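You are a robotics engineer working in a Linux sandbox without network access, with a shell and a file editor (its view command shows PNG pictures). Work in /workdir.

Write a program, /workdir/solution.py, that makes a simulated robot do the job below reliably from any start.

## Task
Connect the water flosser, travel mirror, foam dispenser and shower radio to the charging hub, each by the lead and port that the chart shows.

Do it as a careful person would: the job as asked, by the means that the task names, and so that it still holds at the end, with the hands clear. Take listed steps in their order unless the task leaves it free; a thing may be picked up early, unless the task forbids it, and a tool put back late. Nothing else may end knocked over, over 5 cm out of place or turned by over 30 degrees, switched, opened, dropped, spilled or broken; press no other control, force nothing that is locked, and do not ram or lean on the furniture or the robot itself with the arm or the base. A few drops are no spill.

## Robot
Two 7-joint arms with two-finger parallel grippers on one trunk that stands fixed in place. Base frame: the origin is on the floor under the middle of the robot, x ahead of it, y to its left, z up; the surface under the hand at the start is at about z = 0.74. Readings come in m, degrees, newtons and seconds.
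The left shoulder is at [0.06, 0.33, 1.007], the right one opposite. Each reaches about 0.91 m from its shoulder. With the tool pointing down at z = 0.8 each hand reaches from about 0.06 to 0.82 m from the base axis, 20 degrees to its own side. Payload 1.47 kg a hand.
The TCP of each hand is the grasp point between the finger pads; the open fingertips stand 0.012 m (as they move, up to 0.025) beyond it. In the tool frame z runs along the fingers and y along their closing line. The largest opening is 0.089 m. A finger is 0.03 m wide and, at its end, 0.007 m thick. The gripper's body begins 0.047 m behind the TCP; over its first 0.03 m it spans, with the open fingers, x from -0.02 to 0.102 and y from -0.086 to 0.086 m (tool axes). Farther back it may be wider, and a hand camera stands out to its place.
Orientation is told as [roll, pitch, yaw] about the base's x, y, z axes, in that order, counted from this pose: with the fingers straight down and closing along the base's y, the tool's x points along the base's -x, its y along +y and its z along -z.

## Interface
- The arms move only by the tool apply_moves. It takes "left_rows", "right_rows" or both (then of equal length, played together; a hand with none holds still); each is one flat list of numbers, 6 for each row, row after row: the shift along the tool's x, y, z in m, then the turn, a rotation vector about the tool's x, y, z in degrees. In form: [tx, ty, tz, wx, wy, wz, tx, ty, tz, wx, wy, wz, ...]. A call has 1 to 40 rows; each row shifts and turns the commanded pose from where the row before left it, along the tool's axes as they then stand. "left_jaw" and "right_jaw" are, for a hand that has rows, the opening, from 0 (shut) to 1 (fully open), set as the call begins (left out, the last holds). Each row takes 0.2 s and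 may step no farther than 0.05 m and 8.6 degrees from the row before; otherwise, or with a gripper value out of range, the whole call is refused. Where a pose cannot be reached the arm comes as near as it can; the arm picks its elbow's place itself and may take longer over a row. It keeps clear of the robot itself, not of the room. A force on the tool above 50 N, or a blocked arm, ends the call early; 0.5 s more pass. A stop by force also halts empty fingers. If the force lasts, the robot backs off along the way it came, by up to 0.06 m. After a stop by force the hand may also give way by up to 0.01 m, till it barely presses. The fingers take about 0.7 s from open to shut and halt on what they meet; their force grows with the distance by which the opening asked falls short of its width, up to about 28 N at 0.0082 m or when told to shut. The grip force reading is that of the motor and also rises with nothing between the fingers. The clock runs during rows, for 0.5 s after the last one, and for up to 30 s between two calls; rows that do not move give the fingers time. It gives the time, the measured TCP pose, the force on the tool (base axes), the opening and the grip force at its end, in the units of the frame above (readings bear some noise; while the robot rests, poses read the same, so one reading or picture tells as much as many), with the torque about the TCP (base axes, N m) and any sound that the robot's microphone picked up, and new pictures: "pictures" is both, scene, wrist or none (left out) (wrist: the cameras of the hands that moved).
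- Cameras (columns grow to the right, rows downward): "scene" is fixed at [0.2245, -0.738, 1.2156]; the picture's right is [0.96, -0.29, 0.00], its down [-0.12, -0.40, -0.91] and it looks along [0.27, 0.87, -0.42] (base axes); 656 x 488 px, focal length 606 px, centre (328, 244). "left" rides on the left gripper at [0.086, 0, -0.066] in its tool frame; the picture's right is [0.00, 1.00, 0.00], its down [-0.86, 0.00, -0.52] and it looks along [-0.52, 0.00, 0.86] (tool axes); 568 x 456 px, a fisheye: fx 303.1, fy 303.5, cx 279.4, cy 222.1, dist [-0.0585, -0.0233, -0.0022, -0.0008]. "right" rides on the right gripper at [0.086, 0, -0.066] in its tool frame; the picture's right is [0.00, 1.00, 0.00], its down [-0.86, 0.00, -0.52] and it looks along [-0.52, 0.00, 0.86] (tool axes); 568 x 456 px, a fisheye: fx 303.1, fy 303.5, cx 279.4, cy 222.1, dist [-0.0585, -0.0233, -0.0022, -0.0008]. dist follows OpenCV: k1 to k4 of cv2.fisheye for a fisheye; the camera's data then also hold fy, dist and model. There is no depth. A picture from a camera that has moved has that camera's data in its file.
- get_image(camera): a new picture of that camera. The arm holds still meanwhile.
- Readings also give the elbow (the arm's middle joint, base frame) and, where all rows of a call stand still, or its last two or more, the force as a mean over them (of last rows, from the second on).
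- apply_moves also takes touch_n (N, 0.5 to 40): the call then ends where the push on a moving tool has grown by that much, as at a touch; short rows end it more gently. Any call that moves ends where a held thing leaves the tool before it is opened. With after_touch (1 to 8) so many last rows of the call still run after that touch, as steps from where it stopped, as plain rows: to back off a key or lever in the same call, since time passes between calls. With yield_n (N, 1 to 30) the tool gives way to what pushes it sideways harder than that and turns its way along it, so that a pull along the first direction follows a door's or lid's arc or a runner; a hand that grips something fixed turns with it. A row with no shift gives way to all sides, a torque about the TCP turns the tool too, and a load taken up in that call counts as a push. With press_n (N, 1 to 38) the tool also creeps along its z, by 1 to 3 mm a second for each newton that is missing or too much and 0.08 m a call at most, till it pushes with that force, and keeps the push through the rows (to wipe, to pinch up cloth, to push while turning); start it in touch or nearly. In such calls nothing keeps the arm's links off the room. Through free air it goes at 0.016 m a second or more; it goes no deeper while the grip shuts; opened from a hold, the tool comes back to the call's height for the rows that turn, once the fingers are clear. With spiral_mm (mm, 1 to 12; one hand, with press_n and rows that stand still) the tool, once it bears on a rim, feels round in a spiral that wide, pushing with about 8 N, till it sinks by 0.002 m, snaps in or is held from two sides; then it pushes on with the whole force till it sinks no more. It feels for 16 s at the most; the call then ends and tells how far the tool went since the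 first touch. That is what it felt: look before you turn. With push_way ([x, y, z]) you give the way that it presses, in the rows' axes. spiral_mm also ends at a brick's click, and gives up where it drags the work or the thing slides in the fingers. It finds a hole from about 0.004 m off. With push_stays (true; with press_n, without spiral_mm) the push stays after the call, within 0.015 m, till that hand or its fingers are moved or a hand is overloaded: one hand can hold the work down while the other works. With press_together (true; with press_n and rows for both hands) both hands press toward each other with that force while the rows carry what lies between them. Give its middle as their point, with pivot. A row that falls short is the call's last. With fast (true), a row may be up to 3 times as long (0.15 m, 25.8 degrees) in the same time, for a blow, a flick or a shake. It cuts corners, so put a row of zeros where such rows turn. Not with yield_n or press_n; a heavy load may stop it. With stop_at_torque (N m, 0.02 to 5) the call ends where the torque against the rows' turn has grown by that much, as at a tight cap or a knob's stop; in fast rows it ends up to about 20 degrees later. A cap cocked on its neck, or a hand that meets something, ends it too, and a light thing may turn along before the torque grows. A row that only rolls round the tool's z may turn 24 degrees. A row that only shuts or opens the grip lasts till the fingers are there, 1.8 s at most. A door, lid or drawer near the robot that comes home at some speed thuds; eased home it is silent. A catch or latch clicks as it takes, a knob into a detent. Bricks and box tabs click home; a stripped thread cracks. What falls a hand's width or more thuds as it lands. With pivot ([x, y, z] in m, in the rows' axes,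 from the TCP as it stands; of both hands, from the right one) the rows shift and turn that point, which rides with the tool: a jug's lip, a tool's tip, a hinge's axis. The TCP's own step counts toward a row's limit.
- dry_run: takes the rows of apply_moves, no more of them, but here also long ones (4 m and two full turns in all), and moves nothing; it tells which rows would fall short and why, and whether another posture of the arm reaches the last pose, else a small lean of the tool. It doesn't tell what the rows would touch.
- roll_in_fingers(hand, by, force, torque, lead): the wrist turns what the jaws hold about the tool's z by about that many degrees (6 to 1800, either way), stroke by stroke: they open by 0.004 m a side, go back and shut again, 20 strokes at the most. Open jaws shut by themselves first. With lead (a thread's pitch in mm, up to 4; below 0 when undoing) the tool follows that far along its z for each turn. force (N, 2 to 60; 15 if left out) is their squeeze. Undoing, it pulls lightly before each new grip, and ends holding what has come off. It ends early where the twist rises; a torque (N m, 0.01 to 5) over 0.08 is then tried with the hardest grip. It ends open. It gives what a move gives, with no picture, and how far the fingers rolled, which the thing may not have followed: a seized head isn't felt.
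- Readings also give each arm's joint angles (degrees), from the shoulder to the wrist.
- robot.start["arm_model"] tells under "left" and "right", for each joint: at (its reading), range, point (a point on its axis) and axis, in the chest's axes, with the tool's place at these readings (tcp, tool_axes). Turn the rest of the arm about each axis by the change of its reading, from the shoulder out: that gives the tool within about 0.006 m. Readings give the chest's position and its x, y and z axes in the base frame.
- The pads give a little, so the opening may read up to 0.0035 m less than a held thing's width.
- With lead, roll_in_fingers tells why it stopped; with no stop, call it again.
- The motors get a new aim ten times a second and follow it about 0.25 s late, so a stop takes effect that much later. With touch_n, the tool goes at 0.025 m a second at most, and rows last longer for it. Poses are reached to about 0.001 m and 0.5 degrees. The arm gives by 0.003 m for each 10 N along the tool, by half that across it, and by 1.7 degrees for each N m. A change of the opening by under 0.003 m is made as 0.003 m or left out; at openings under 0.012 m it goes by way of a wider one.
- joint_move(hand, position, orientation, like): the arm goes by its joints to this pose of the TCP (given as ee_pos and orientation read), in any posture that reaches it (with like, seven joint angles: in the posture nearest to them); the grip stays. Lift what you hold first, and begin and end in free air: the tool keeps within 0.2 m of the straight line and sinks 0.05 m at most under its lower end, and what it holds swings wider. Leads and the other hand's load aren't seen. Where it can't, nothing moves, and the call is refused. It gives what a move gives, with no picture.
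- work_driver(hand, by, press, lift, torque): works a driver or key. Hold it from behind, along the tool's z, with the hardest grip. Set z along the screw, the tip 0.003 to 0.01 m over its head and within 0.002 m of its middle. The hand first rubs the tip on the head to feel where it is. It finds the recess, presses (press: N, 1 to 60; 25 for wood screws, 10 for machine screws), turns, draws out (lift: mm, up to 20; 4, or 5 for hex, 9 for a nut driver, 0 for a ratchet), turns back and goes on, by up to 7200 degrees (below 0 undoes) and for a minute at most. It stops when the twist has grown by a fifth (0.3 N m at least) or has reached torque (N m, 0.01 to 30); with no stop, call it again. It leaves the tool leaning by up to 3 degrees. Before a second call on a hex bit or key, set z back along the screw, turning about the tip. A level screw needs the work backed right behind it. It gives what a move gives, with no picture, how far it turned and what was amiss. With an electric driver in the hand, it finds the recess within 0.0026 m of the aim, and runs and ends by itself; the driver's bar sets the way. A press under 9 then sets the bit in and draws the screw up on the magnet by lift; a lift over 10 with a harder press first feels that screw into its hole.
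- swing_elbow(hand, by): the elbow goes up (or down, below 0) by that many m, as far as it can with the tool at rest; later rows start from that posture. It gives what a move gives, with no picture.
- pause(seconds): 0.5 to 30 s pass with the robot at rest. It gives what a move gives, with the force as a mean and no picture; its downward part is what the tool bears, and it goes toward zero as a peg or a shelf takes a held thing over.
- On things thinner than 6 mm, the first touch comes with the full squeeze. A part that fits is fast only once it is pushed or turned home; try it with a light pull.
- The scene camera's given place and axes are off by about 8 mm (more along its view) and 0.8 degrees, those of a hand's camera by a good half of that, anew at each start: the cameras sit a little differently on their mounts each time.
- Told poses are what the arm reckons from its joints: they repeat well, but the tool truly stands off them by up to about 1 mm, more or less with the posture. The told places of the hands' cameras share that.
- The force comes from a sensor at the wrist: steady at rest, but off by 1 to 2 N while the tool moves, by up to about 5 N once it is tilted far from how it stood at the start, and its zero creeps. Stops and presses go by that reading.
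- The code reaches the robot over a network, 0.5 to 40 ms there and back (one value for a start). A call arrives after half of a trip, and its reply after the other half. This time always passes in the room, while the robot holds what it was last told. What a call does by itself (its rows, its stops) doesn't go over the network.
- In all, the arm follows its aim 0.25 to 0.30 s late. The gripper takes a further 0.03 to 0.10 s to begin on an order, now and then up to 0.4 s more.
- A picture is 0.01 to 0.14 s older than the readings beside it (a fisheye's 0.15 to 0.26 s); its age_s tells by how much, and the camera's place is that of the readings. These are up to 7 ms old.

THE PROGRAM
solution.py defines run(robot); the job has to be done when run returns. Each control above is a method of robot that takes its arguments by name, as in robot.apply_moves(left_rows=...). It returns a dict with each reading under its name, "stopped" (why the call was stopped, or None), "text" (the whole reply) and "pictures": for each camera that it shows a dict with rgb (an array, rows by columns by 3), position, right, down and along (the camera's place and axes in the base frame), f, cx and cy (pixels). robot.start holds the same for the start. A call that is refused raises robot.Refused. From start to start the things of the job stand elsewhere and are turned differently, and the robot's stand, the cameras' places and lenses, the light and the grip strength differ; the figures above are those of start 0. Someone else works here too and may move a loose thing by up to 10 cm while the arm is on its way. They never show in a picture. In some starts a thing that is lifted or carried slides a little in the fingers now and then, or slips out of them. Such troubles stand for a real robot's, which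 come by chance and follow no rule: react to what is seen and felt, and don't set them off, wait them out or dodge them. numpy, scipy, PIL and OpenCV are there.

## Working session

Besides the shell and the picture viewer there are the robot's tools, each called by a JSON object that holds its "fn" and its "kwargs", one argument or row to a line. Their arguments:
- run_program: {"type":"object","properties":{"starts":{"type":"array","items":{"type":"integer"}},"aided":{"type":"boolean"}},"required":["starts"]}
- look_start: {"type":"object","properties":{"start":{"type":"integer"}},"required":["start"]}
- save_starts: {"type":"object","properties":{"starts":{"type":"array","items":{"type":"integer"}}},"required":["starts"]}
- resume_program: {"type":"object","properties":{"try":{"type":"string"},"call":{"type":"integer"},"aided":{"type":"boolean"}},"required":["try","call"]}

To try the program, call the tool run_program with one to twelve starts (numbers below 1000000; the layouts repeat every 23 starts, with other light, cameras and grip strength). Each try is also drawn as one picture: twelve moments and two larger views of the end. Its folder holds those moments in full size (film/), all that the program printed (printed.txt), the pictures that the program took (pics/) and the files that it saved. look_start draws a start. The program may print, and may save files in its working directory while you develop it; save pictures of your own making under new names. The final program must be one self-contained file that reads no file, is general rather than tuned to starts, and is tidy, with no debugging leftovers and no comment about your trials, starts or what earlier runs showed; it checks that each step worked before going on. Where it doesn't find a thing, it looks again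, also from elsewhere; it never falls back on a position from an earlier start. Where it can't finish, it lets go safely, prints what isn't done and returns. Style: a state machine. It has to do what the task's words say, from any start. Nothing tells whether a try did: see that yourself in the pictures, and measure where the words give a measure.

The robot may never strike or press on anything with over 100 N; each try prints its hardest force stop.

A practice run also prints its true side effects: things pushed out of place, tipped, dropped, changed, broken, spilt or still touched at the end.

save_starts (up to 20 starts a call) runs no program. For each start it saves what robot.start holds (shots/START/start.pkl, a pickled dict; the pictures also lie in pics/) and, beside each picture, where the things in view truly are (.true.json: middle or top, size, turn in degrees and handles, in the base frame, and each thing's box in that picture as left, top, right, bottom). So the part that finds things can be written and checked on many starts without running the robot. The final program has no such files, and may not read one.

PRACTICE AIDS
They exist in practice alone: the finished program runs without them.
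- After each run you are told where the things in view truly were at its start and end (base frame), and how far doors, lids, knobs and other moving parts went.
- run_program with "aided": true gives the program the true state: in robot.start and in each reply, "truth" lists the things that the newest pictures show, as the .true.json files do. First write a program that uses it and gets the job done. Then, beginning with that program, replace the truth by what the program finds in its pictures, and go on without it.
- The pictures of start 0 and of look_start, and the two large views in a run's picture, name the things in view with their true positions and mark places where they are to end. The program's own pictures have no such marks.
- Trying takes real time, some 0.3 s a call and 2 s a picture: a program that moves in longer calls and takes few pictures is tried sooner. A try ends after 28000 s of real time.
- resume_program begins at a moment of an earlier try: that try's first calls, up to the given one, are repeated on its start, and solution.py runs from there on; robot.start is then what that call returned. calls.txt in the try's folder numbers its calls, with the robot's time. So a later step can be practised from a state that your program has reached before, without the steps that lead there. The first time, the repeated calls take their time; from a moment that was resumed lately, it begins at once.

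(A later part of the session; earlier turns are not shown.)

{"fn": "run_program", "kwargs": {
  "starts": [115,119,124,128,129,130,131,132,133,135,136,137]
}}

```text
start 115: the program ran to its end; ended at 916 s after 685 calls; force stops 0; side effects: none; picture: runs/022_start115/film.png
truly, at the start (base frame, m): blue lead middle [0.424, 0.164, 0.744]; blue flat plug middle [0.527, 0.121, 0.745], turned -98.0 degrees; blue round plug middle [0.542, 0.224, 0.746], turned -98.0 degrees; red lead middle [0.379, 0.311, 0.743]; red flat plug middle [0.471, 0.227, 0.745], turned -108.0 degrees; red round plug middle [0.503, 0.326, 0.746], turned -108.0 degrees; green lead middle [0.448, -0.126, 0.744]; green flat plug middle [0.519, -0.023, 0.745], turned -60.0 degrees; green round plug middle [0.572, -0.113, 0.746], turned -60.0 degrees; orange lead middle [0.392, -0.192, 0.743]; orange flat plug middle [0.515, -0.179, 0.745], turned -110.0 degrees; orange round plug middle [0.482, -0.279, 0.746], turned -109.0 degrees; travel mirror middle [0.669, 0.225, 0.835], turned -90.0 degrees; shower radio middle [0.655, -0.23, 0.798], turned -101.0 degrees; foam dispenser middle [0.667, -0.106, 0.815], turned -87.0 degrees; charging hub middle [0.645, 0.043, 0.763], turned -94.0 degrees
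truly, at the end (base frame, m): blue lead middle [0.52, 0.194, 0.755]; blue flat plug middle [0.605, 0.06, 0.768], turned -91.0 degrees; blue round plug middle [0.605, 0.344, 0.768], turned -90.0 degrees; red lead middle [0.494, 0.159, 0.752]; red flat plug middle [0.605, 0.096, 0.768], turned -90.0 degrees; red round plug middle [0.606, 0.224, 0.767], turned -90.0 degrees; green lead middle [0.493, -0.058, 0.752]; green flat plug middle [0.605, -0.012, 0.767], turned -90.0 degrees; green round plug middle [0.604, -0.106, 0.768], turned -90.0 degrees; orange lead middle [0.509, -0.103, 0.754]; orange flat plug middle [0.605, 0.024, 0.768], turned -88.0 degrees; orange round plug middle [0.606, -0.23, 0.768], turned -90.0 degrees; water flosser middle [0.67, 0.344, 0.835], turned -90.0 degrees; travel mirror middle [0.67, 0.224, 0.835], turned -90.0 degrees; shower radio middle [0.67, -0.23, 0.798], turned -90.0 degrees; foam dispenser middle [0.67, -0.106, 0.815], turned -90.0 degrees
Chart: port 1, red lead, travel mirror
Chart: port 2, blue lead, water flosser
Chart: port 3, orange lead, shower radio
Chart: port 4, green lead, foam dispenser
Setback: the plug of the blue lead to port 2 did not go home
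Done: all four leads are plugged in at both ends.

start 119: the program ran to its end; ended at 752 s after 533 calls; force stops 0; side effects: none; picture: runs/022_start119/film.png
truly, at the start (base frame, m): blue lead middle [0.486, 0.149, 0.743]; blue flat plug middle [0.555, 0.045, 0.745], turned -122.0 degrees; blue round plug middle [0.61, 0.134, 0.746], turned -122.0 degrees; red lead middle [0.526, 0.361, 0.743]; red flat plug middle [0.627, 0.288, 0.745], turned -101.0 degrees; red round plug middle [0.647, 0.39, 0.746], turned -101.0 degrees; green lead middle [0.538, -0.026, 0.744]; green flat plug middle [0.645, 0.052, 0.745], turned -88.0 degrees; green round plug middle [0.649, -0.052, 0.746], turned -88.0 degrees; orange lead middle [0.519, -0.114, 0.743]; orange flat plug middle [0.642, -0.138, 0.745], turned -126.0 degrees; orange round plug middle [0.581, -0.222, 0.746], turned -126.0 degrees; foam dispenser middle [0.755, -0.134, 0.815], turned -105.0 degrees; shower radio middle [0.76, -0.263, 0.798], turned -98.0 degrees; charging hub middle [0.749, 0.059, 0.763], turned -87.0 degrees
truly, at the end (base frame, m): blue lead middle [0.621, 0.223, 0.757]; blue flat plug middle [0.705, 0.076, 0.768], turned -91.0 degrees; blue round plug middle [0.706, 0.371, 0.768], turned -90.0 degrees; red lead middle [0.594, 0.18, 0.753]; red flat plug middle [0.705, 0.113, 0.768], turned -92.0 degrees; red round plug middle [0.704, 0.242, 0.768], turned -90.0 degrees; green lead middle [0.596, -0.082, 0.753]; green flat plug middle [0.705, 0.004, 0.768], turned -90.0 degrees; green round plug middle [0.705, -0.133, 0.768], turned -90.0 degrees; orange lead middle [0.623, -0.111, 0.76]; orange flat plug middle [0.705, 0.04, 0.768], turned -90.0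 degrees; orange round plug middle [0.705, -0.263, 0.768], turned -90.0 degrees; water flosser middle [0.77, 0.371, 0.835], turned -90.0 degrees; shower radio middle [0.77, -0.263, 0.798], turned -90.0 degrees; travel mirror middle [0.77, 0.242, 0.835], turned -90.0 degrees
Chart: port 1, red lead, travel mirror
Chart: port 2, blue lead, water flosser
Chart: port 3, orange lead, shower radio
Chart: port 4, green lead, foam dispenser
Done: all four leads are plugged in at both ends.

start 124: the program ran to its end; ended at 835 s after 605 calls; force stops 0; side effects: none; picture: runs/022_start124/film.png
truly, at the start (base frame, m): blue lead middle [0.548, -0.001, 0.745]; blue flat plug middle [0.665, -0.039, 0.745], turned -82.0 degrees; blue round plug middle [0.651, 0.064, 0.746], turned -82.0 degrees; red lead middle [0.486, 0.146, 0.743]; red flat plug middle [0.577, 0.061, 0.745], turned -108.0 degrees; red round plug middle [0.61, 0.16, 0.746], turned -108.0 degrees; green lead middle [0.538, -0.145, 0.743]; green flat plug middle [0.662, -0.13, 0.745], turned -108.0 degrees; green round plug middle [0.63, -0.229, 0.746], turned -108.0 degrees; orange lead middle [0.46, -0.315, 0.742]; orange flat plug middle [0.578, -0.275, 0.745], turned -96.0 degrees; orange round plug middle [0.567, -0.379, 0.746], turned -96.0 degrees
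truly, at the end (base frame, m): blue lead middle [0.616, 0.118, 0.759]; blue flat plug middle [0.704, -0.024, 0.768], turned -92.0 degrees; blue round plug middle [0.704, 0.257, 0.768], turned -89.0 degrees; red lead middle [0.594, 0.06, 0.753]; red flat plug middle [0.705, 0.011, 0.768], turned -90.0 degrees; red round plug middle [0.706, 0.115, 0.768], turned -90.0 degrees; green lead middle [0.593, -0.153, 0.752]; green flat plug middle [0.705, -0.097, 0.768], turned -90.0 degrees; green round plug middle [0.704, -0.213, 0.768], turned -90.0 degrees; orange lead middle [0.622, -0.21, 0.759]; orange flat plug middle [0.705, -0.061, 0.768], turned -89.0 degrees; orange round plug middle [0.706, -0.36, 0.768], turned -90.0 degrees; shower radio middle [0.77, -0.36, 0.798], turned -90.0 degrees; water flosser middle [0.77, 0.257, 0.835], turned -90.0 degrees; foam dispenser middle [0.77, -0.213, 0.815], turned -90.0 degrees
Chart: port 1, red lead, travel mirror
Chart: port 2, blue lead, water flosser
Chart: port 3, orange lead, shower radio
Chart: port 4, green lead, foam dispenser
Done: all four leads are plugged in at both ends.

start 128: the program ran to its end; ended at 767 s after 528 calls; force stops 0; side effects: none; picture: runs/022_start128/film.png
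truly, at the start (base frame, m): blue lead middle [0.505, 0.017, 0.744]; blue flat plug middle [0.623, -0.024, 0.745], turned -85.0 degrees; blue round plug middle [0.612, 0.079, 0.746], turned -84.0 degrees; red lead middle [0.488, 0.16, 0.743]; red flat plug middle [0.613, 0.157, 0.745], turned -67.0 degrees; red round plug middle [0.572, 0.253, 0.746], turned -67.0 degrees; green lead middle [0.527, -0.018, 0.743]; green flat plug middle [0.646, 0.02, 0.745], turned -97.0 degrees; green round plug middle [0.632, -0.084, 0.746], turned -97.0 degrees; orange lead middle [0.551, -0.396, 0.743]; orange flat plug middle [0.652, -0.323, 0.745], turned -79.0 degrees; orange round plug middle [0.673, -0.425, 0.746], turned -79.0 degrees; travel mirror middle [0.757, 0.113, 0.835], turned -85.0 degrees; foam dispenser middle [0.757, -0.196, 0.815], turned -91.0 degrees; water flosser middle [0.759, 0.278, 0.835], turned -77.0 degrees; charging hub middle [0.753, -0.053, 0.763], turned -92.0 degrees
truly, at the end (base frame, m): blue lead middle [0.636, 0.108, 0.761]; blue flat plug middle [0.705, -0.035, 0.768], turned -88.0 degrees; blue round plug middle [0.706, 0.276, 0.768], turned -90.0 degrees; red lead middle [0.593, 0.061, 0.754]; red flat plug middle [0.704, 0.002, 0.768], turned -91.0 degrees; red round plug middle [0.706, 0.112, 0.768], turned -90.0 degrees; green lead middle [0.622, -0.096, 0.755]; green flat plug middle [0.705, -0.106, 0.768], turned -91.0 degrees; green round plug middle [0.706, -0.195, 0.768], turned -90.0 degrees; orange lead middle [0.614, -0.205, 0.755]; orange flat plug middle [0.705, -0.07, 0.768], turned -89.0 degrees; orange round plug middle [0.705, -0.342, 0.768], turned -91.0 degrees; shower radio middle [0.77, -0.342, 0.798],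 turned -90.0 degrees; water flosser middle [0.77, 0.276, 0.835], turned -90.0 degrees; foam dispenser middle [0.77, -0.196, 0.815], turned -90.0 degrees
Chart: port 1, red lead, travel mirror
Chart: port 2, blue lead, water flosser
Chart: port 3, orange lead, shower radio
Chart: port 4, green lead, foam dispenser
Done: all four leads are plugged in at both ends.

start 129: the program ran to its end; ended at 656 s after 477 calls; force stops 0; side effects: none; picture: runs/022_start129/film.png
truly, at the start (base frame, m): blue lead middle [0.379, 0.201, 0.743]; blue flat plug middle [0.478, 0.126, 0.745], turned -102.0 degrees; blue round plug middle [0.5, 0.227, 0.746], turned -102.0 degrees; red lead middle [0.375, 0.395, 0.743]; red flat plug middle [0.455, 0.299, 0.745], turned -115.0 degrees; red round plug middle [0.5, 0.393, 0.746], turned -115.0 degrees; green lead middle [0.404, -0.035, 0.743]; green flat plug middle [0.511, 0.028, 0.745], turned -84.0 degrees; green round plug middle [0.522, -0.075, 0.746], turned -84.0 degrees; orange lead middle [0.448, -0.188, 0.743]; orange flat plug middle [0.566, -0.148, 0.745], turned -96.0 degrees; orange round plug middle [0.555, -0.252, 0.746], turned -96.0 degrees; foam dispenser middle [0.648, -0.062, 0.815], turned -84.0 degrees; travel mirror middle [0.663, 0.277, 0.835], turned -88.0 degrees; water flosser middle [0.65, 0.409, 0.835], turned -93.0 degrees; shower radio middle [0.669, -0.21, 0.798], turned -90.0 degrees
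truly, at the end (base frame, m): blue lead middle [0.518, 0.264, 0.757]; blue flat plug middle [0.605, 0.12, 0.768], turned -90.0 degrees; blue round plug middle [0.604, 0.409, 0.768], turned -90.0 degrees; red lead middle [0.494, 0.219, 0.753]; red flat plug middle [0.605, 0.156, 0.768], turned -91.0 degrees; red round plug middle [0.606, 0.276, 0.768], turned -90.0 degrees; green lead middle [0.494, -0.005, 0.752]; green flat plug middle [0.605, 0.048, 0.768], turned -90.0 degrees; green round plug middle [0.606, -0.062, 0.768], turned -90.0 degrees; orange lead middle [0.521, -0.062, 0.758]; orange flat plug middle [0.605, 0.084, 0.768], turned -90.0 degrees; orange round plug middle [0.606, -0.21, 0.768], turned -90.0 degrees; water flosser middle [0.67, 0.409, 0.835], turned -90.0 degrees; travel mirror middle [0.67, 0.276, 0.835], turned -90.0 degrees; shower radio middle [0.67, -0.21, 0.798], turned -90.0 degrees; charging hub middle [0.67, 0.102, 0.763], turned -90.0 degrees
Chart: port 1, red lead, travel mirror
Chart: port 2, blue lead, water flosser
Chart: port 3, orange lead, shower radio
Chart: port 4, green lead, foam dispenser
Done: all four leads are plugged in at both ends.

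start 130: the program ran to its end; ended at 678 s after 501 calls; force stops 0; side effects: none; picture: runs/022_start130/film.png
truly, at the start (base frame, m): blue lead middle [0.411, 0.01, 0.743]; blue flat plug middle [0.534, -0.007, 0.745], turned -73.0 degrees; blue round plug middle [0.504, 0.093, 0.746], turned -73.0 degrees; red lead middle [0.42, 0.154, 0.743]; red flat plug middle [0.544, 0.136, 0.745], turned -74.0 degrees; red round plug middle [0.514, 0.236, 0.746], turned -74.0 degrees; green lead middle [0.419, -0.147, 0.743]; green flat plug middle [0.539, -0.115, 0.745], turned -100.0 degrees; green round plug middle [0.522, -0.218, 0.746], turned -100.0 degrees; orange lead middle [0.334, -0.341, 0.741]; orange flat plug middle [0.412, -0.244, 0.745], turned -64.0 degrees; orange round plug middle [0.459, -0.337, 0.746], turned -64.0 degrees; foam dispenser middle [0.655, -0.204, 0.815], turned -84.0 degrees; shower radio middle [0.659, -0.332, 0.798], turned -85.0 degrees; charging hub middle [0.669, -0.05, 0.763], turned -90.0 degrees; travel mirror middle [0.66, 0.13, 0.835], turned -80.0 degrees
truly, at the end (base frame, m): blue lead middle [0.521, 0.115, 0.757]; blue flat plug middle [0.605, -0.032, 0.768], turned -91.0 degrees; blue round plug middle [0.606, 0.262, 0.768], turned -90.0 degrees; red lead middle [0.494, 0.069, 0.753]; red flat plug middle [0.605, 0.004, 0.768], turned -90.0 degrees; red round plug middle [0.606, 0.129, 0.768], turned -90.0 degrees; green lead middle [0.494, -0.157, 0.752]; green flat plug middle [0.605, -0.104, 0.767], turned -90.0 degrees; green round plug middle [0.606, -0.205, 0.768], turned -90.0 degrees; orange lead middle [0.51, -0.202, 0.757]; orange flat plug middle [0.605, -0.069, 0.768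], turned -86.0 degrees; orange round plug middle [0.606, -0.332, 0.768], turned -90.0 degrees; shower radio middle [0.67, -0.332, 0.798], turned -90.0 degrees; water flosser middle [0.67, 0.262, 0.835], turned -90.0 degrees; foam dispenser middle [0.67, -0.205, 0.815], turned -90.0 degrees; travel mirror middle [0.67, 0.129, 0.835], turned -90.0 degrees
Chart: port 1, red lead, travel mirror
Chart: port 2, blue lead, water flosser
Chart: port 3, orange lead, shower radio
Chart: port 4, green lead, foam dispenser
Done: all four leads are plugged in at both ends.

start 131: the program ran to its end; ended at 811 s after 573 calls; force stops 0; side effects: none; picture: runs/022_start131/film.png
truly, at the start (base frame, m): blue lead middle [0.483, 0.108, 0.743]; blue flat plug middle [0.597, 0.057, 0.745], turned -90.0 degrees; blue round plug middle [0.596, 0.161, 0.746], turned -90.0 degrees; red lead middle [0.437, 0.186, 0.744]; red flat plug middle [0.535, 0.11, 0.745], turned -103.0 degrees; red round plug middle [0.559, 0.211, 0.746], turned -103.0 degrees; green lead middle [0.461, -0.115, 0.744]; green flat plug middle [0.563, -0.069, 0.745], turned -80.0 degrees; green round plug middle [0.581, -0.171, 0.746], turned -80.0 degrees; orange lead middle [0.451, -0.288, 0.743]; orange flat plug middle [0.509, -0.178, 0.745], turned -53.0 degrees; orange round plug middle [0.572, -0.26, 0.746], turned -53.0 degrees; foam dispenser middle [0.708, -0.156, 0.815], turned -84.0 degrees; shower radio middle [0.69, -0.318, 0.798], turned -90.0 degrees; travel mirror middle [0.708, 0.154, 0.835], turned -95.0 degrees; water flosser middle [0.708, 0.297, 0.835], turned -89.0 degrees
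truly, at the end (base frame, m): blue lead middle [0.567, 0.154, 0.757]; blue flat plug middle [0.655, 0.013, 0.768], turned -91.0 degrees; blue round plug middle [0.655, 0.297, 0.768], turned -90.0 degrees; red lead middle [0.544, 0.102, 0.752]; red flat plug middle [0.655, 0.049, 0.768], turned -90.0 degrees; red round plug middle [0.656, 0.154, 0.767], turned -90.0 degrees; green lead middle [0.549, -0.082, 0.754]; green flat plug middle [0.655, -0.059, 0.768], turned -90.0 degrees; green round plug middle [0.656, -0.155, 0.768], turned -90.0 degrees; orange lead middle [0.571, -0.17, 0.758]; orange flat plug middle [0.655, -0.023, 0.768], turned -89.0 degrees; orange round plug middle [0.655, -0.318, 0.768], turned -89.0 degrees; shower radio middle [0.72, -0.318, 0.798], turned -90.0 degrees; water flosser middle [0.72, 0.297, 0.835], turned -90.0 degrees; foam dispenser middle [0.72, -0.155, 0.815], turned -90.0 degrees; travel mirror middle [0.72, 0.154, 0.835], turned -90.0 degrees
Chart: port 1, red lead, travel mirror
Chart: port 2, blue lead, water flosser
Chart: port 3, orange lead, shower radio
Chart: port 4, green lead, foam dispenser
Done: all four leads are plugged in at both ends.

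start 132: the program ran to its end; ended at 687 s after 512 calls; force stops 0; side effects: none; picture: runs/022_start132/film.png
truly, at the start (base frame, m): blue lead middle [0.425, 0.107, 0.743]; blue flat plug middle [0.508, 0.016, 0.745], turned -113.0 degrees; blue round plug middle [0.55, 0.111, 0.746], turned -111.0 degrees; red lead middle [0.398, 0.228, 0.743]; red flat plug middle [0.519, 0.202, 0.745], turned -78.0 degrees; red round plug middle [0.498, 0.304, 0.746], turned -76.0 degrees; green lead middle [0.437, -0.169, 0.743]; green flat plug middle [0.528, -0.111, 0.745], turned -69.0 degrees; green round plug middle [0.565, -0.208, 0.746], turned -69.0 degrees; orange lead middle [0.346, -0.238, 0.742]; orange flat plug middle [0.47, -0.249, 0.745], turned -120.0 degrees; orange round plug middle [0.418, -0.339, 0.746], turned -120.0 degrees; foam dispenser middle [0.664, -0.211, 0.815], turned -91.0 degrees; shower radio middle [0.666, -0.346, 0.798], turned -93.0 degrees; charging hub middle [0.651, -0.041, 0.763], turned -82.0 degrees; travel mirror middle [0.664, 0.125, 0.835], turned -92.0 degrees
truly, at the end (base frame, m): blue lead middle [0.519, 0.123, 0.754]; blue flat plug middle [0.605, -0.021, 0.768], turned -92.0 degrees; blue round plug middle [0.606, 0.266, 0.768], turned -89.0 degrees; red lead middle [0.494, 0.068, 0.752]; red flat plug middle [0.605, 0.014, 0.768], turned -90.0 degrees; red round plug middle [0.605, 0.124, 0.768], turned -89.0 degrees; green lead middle [0.501, -0.124, 0.752]; green flat plug middle [0.605, -0.094, 0.768], turned -90.0 degrees; green round plug middle [0.606, -0.211, 0.768], turned -90.0 degrees; orange lead middle [0.518, -0.202, 0.756]; orange flat plug middle [0.605, -0.058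, 0.768], turned -88.0 degrees; orange round plug middle [0.604, -0.347, 0.768], turned -89.0 degrees; shower radio middle [0.67, -0.346, 0.798], turned -90.0 degrees; water flosser middle [0.67, 0.267, 0.835], turned -90.0 degrees; foam dispenser middle [0.67, -0.211, 0.815], turned -90.0 degrees; travel mirror middle [0.67, 0.125, 0.835], turned -90.0 degrees
Chart: port 1, red lead, travel mirror
Chart: port 2, blue lead, water flosser
Chart: port 3, orange lead, shower radio
Chart: port 4, green lead, foam dispenser
Done: all four leads are plugged in at both ends.

start 133: the program ran to its end; ended at 641 s after 470 calls; force stops 0; side effects: none; picture: runs/022_start133/film.png
truly, at the start (base frame, m): blue lead middle [0.481, -0.023, 0.743]; blue flat plug middle [0.603, -0.047, 0.745], turned -77.0 degrees; blue round plug middle [0.579, 0.054, 0.746], turned -77.0 degrees; red lead middle [0.487, 0.175, 0.743]; red flat plug middle [0.602, 0.127, 0.745], turned -88.0 degrees; red round plug middle [0.598, 0.231, 0.746], turned -88.0 degrees; green lead middle [0.452, -0.182, 0.743]; green flat plug middle [0.554, -0.111, 0.745], turned -79.0 degrees; green round plug middle [0.573, -0.213, 0.746], turned -79.0 degrees; orange lead middle [0.468, -0.293, 0.743]; orange flat plug middle [0.589, -0.262, 0.745], turned -100.0 degrees; orange round plug middle [0.571, -0.365, 0.746], turned -100.0 degrees; foam dispenser middle [0.701, -0.222, 0.815], turned -92.0 degrees; shower radio middle [0.704, -0.351, 0.798], turned -101.0 degrees; charging hub middle [0.713, -0.057, 0.763], turned -88.0 degrees
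truly, at the end (base frame, m): blue lead middle [0.571, 0.11, 0.757]; blue flat plug middle [0.655, -0.038, 0.767], turned -91.0 degrees; blue round plug middle [0.656, 0.258, 0.768], turned -89.0 degrees; red lead middle [0.544, 0.049, 0.753]; red flat plug middle [0.655, -0.002, 0.768], turned -90.0 degrees; red round plug middle [0.656, 0.095, 0.768], turned -90.0 degrees; green lead middle [0.543, -0.164, 0.752]; green flat plug middle [0.655, -0.11, 0.768], turned -90.0 degrees; green round plug middle [0.655, -0.221, 0.768], turned -90.0 degrees; orange lead middle [0.563, -0.216, 0.757]; orange flat plug middle [0.654, -0.076, 0.768], turned -85.0 degrees; orange round plug middle [0.655, -0.351, 0.768], turned -90.0 degrees; shower radio middle [0.72, -0.351, 0.798], turned -90.0 degrees; water flosser middle [0.72, 0.259, 0.835], turned -90.0 degrees; foam dispenser middle [0.72, -0.221, 0.815], turned -90.0 degrees
Chart: port 1, red lead, travel mirror
Chart: port 2, blue lead, water flosser
Chart: port 3, orange lead, shower radio
Chart: port 4, green lead, foam dispenser
Done: all four leads are plugged in at both ends.

start 135: the program ran to its end; ended at 696 s after 497 calls; force stops 0; side effects: none; picture: runs/022_start135/film.png
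truly, at the start (base frame, m): blue lead middle [0.454, 0.124, 0.743]; blue flat plug middle [0.546, 0.039, 0.745], turned -108.0 degrees; blue round plug middle [0.578, 0.138, 0.746], turned -108.0 degrees; red lead middle [0.475, 0.335, 0.743]; red flat plug middle [0.569, 0.254, 0.745], turned -106.0 degrees; red round plug middle [0.598, 0.354, 0.746], turned -106.0 degrees; green lead middle [0.46, -0.109, 0.743]; green flat plug middle [0.554, -0.028, 0.745], turned -74.0 degrees; green round plug middle [0.584, -0.128, 0.746], turned -74.0 degrees; orange lead middle [0.417, -0.198, 0.744]; orange flat plug middle [0.515, -0.12, 0.745], turned -76.0 degrees; orange round plug middle [0.54, -0.221, 0.746], turned -76.0 degrees; foam dispenser middle [0.704, -0.161, 0.815], turned -86.0 degrees; travel mirror middle [0.703, 0.165, 0.835], turned -83.0 degrees; water flosser middle [0.718, 0.298, 0.835], turned -89.0 degrees; shower radio middle [0.717, -0.315, 0.798], turned -92.0 degrees
truly, at the end (base frame, m): blue lead middle [0.57, 0.152, 0.754]; blue flat plug middle [0.655, 0.008, 0.768], turned -91.0 degrees; blue round plug middle [0.656, 0.297, 0.768], turned -90.0 degrees; red lead middle [0.543, 0.104, 0.752]; red flat plug middle [0.654, 0.044, 0.767], turned -91.0 degrees; red round plug middle [0.654, 0.164, 0.768], turned -89.0 degrees; green lead middle [0.543, -0.115, 0.752]; green flat plug middle [0.655, -0.064, 0.767], turned -90.0 degrees; green round plug middle [0.656, -0.161, 0.768], turned -90.0 degrees; orange lead middle [0.568, -0.172, 0.757]; orange flat plug middle [0.655, -0.029, 0.768], turned -88.0 degrees; orange round plug middle [0.655, -0.315, 0.767], turned -89.0 degrees; shower radio middle [0.72, -0.315, 0.798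], turned -90.0 degrees; water flosser middle [0.72, 0.298, 0.835], turned -90.0 degrees; travel mirror middle [0.72, 0.164, 0.835], turned -90.0 degrees; foam dispenser middle [0.72, -0.161, 0.815], turned -90.0 degrees
Chart: port 1, red lead, travel mirror
Chart: port 2, blue lead, water flosser
Chart: port 3, orange lead, shower radio
Chart: port 4, green lead, foam dispenser
Done: all four leads are plugged in at both ends.

start 136: the program ran to its end; ended at 760 s after 518 calls; force stops 0; side effects: none; picture: runs/022_start136/film.png
truly, at the start (base frame, m): blue lead middle [0.509, 0.018, 0.744]; blue flat plug middle [0.623, -0.027, 0.745], turned -89.0 degrees; blue round plug middle [0.621, 0.076, 0.746], turned -87.0 degrees; red lead middle [0.535, 0.221, 0.743]; red flat plug middle [0.648, 0.17, 0.745], turned -89.0 degrees; red round plug middle [0.648, 0.274, 0.746], turned -89.0 degrees; green lead middle [0.479, -0.023, 0.743]; green flat plug middle [0.594, 0.025, 0.745], turned -91.0 degrees; green round plug middle [0.591, -0.079, 0.746], turned -92.0 degrees; orange lead middle [0.548, -0.14, 0.743]; orange flat plug middle [0.672, -0.131, 0.745], turned -110.0 degrees; orange round plug middle [0.636, -0.228, 0.746], turned -110.0 degrees; water flosser middle [0.753, 0.342, 0.835], turned -93.0 degrees; travel mirror middle [0.763, 0.212, 0.835], turned -98.0 degrees; charging hub middle [0.751, 0.043, 0.763], turned -97.0 degrees
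truly, at the end (base frame, m): blue lead middle [0.616, 0.2, 0.757]; blue flat plug middle [0.705, 0.059, 0.768], turned -91.0 degrees; blue round plug middle [0.704, 0.342, 0.768], turned -90.0 degrees; red lead middle [0.594, 0.156, 0.753]; red flat plug middle [0.705, 0.095, 0.768], turned -90.0 degrees; red round plug middle [0.706, 0.212, 0.768], turned -90.0 degrees; green lead middle [0.594, -0.069, 0.752]; green flat plug middle [0.705, -0.013, 0.768], turned -90.0 degrees; green round plug middle [0.706, -0.125, 0.768], turned -90.0 degrees; orange lead middle [0.615, -0.118, 0.758]; orange flat plug middle [0.704, 0.022, 0.768], turned -88.0 degrees; orange round plug middle [0.706, -0.257, 0.768], turned -90.0 degrees; water flosser middle [0.77, 0.342, 0.835], turned -90.0 degrees; shower radio middle [0.77, -0.257, 0.798], turned -90.0 degrees; travel mirror middle [0.77, 0.212, 0.835], turned -90.0 degrees
Chart: port 1, red lead, travel mirror
Chart: port 2, blue lead, water flosser
Chart: port 3, orange lead, shower radio
Chart: port 4, green lead, foam dispenser
Done: all four leads are plugged in at both ends.

start 137: the program ran to its end; ended at 764 s after 529 calls; force stops 0; side effects: none; picture: runs/022_start137/film.png
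truly, at the start (base frame, m): blue lead middle [0.525, -0.143, 0.744]; blue flat plug middle [0.641, -0.187, 0.745], turned -87.0 degrees; blue round plug middle [0.634, -0.084, 0.746], turned -86.0 degrees; red lead middle [0.522, 0.133, 0.743]; red flat plug middle [0.645, 0.113, 0.745], turned -75.0 degrees; red round plug middle [0.617, 0.213, 0.746], turned -75.0 degrees; green lead middle [0.494, -0.179, 0.743]; green flat plug middle [0.607, -0.123, 0.745], turned -85.0 degrees; green round plug middle [0.607, -0.227, 0.746], turned -88.0 degrees; orange lead middle [0.497, -0.388, 0.743]; orange flat plug middle [0.588, -0.303, 0.745], turned -72.0 degrees; orange round plug middle [0.621, -0.402, 0.746], turned -72.0 degrees
truly, at the end (base frame, m): blue lead middle [0.621, 0.063, 0.758]; blue flat plug middle [0.704, -0.087, 0.768], turned -93.0 degrees; blue round plug middle [0.706, 0.212, 0.768], turned -90.0 degrees; red lead middle [0.594, 0.01, 0.752]; red flat plug middle [0.705, -0.053, 0.768], turned -90.0 degrees; red round plug middle [0.705, 0.065, 0.768], turned -90.0 degrees; green lead middle [0.596, -0.231, 0.751]; green flat plug middle [0.705, -0.161, 0.768], turned -88.0 degrees; green round plug middle [0.706, -0.28, 0.768], turned -90.0 degrees; orange lead middle [0.618, -0.272, 0.756]; orange flat plug middle [0.704, -0.125, 0.768], turned -87.0 degrees; orange round plug middle [0.704, -0.416, 0.768], turned -90.0 degrees; shower radio middle [0.77, -0.416, 0.798], turned -90.0 degrees; foam dispenser middle [0.77, -0.28, 0.815], turned -90.0 degrees; water flosser middle [0.77, 0.212, 0.835], turned -90.0 degrees
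Chart: port 1, red lead, travel mirror
Chart: port 2, blue lead, water flosser
Chart: port 3, orange lead, shower radio
Chart: port 4, green lead, foam dispenser
Done: all four leads are plugged in at both ends.
```

```bash
cd /workdir && cmp solution.py dev/sol_022_clean.py && wc -l solution.py && ls runs | tail -15 && ls runs/022_start115 && cat runs/022_start115/printed.txt
```

```text
1402 solution.py
021_start15
021_start18
021_start20
022_start115
022_start119
022_start124
022_start128
022_start129
022_start130
022_start131
022_start132
022_start133
022_start135
022_start136
022_start137
calls.txt
film
film.png
pics
printed.txt
solution.py
Chart: port 1, red lead, travel mirror
Chart: port 2, blue lead, water flosser
Chart: port 3, orange lead, shower radio
Chart: port 4, green lead, foam dispenser
Setback: the plug of the blue lead to port 2 did not go home
Done: all four leads are plugged in at both ends.
```

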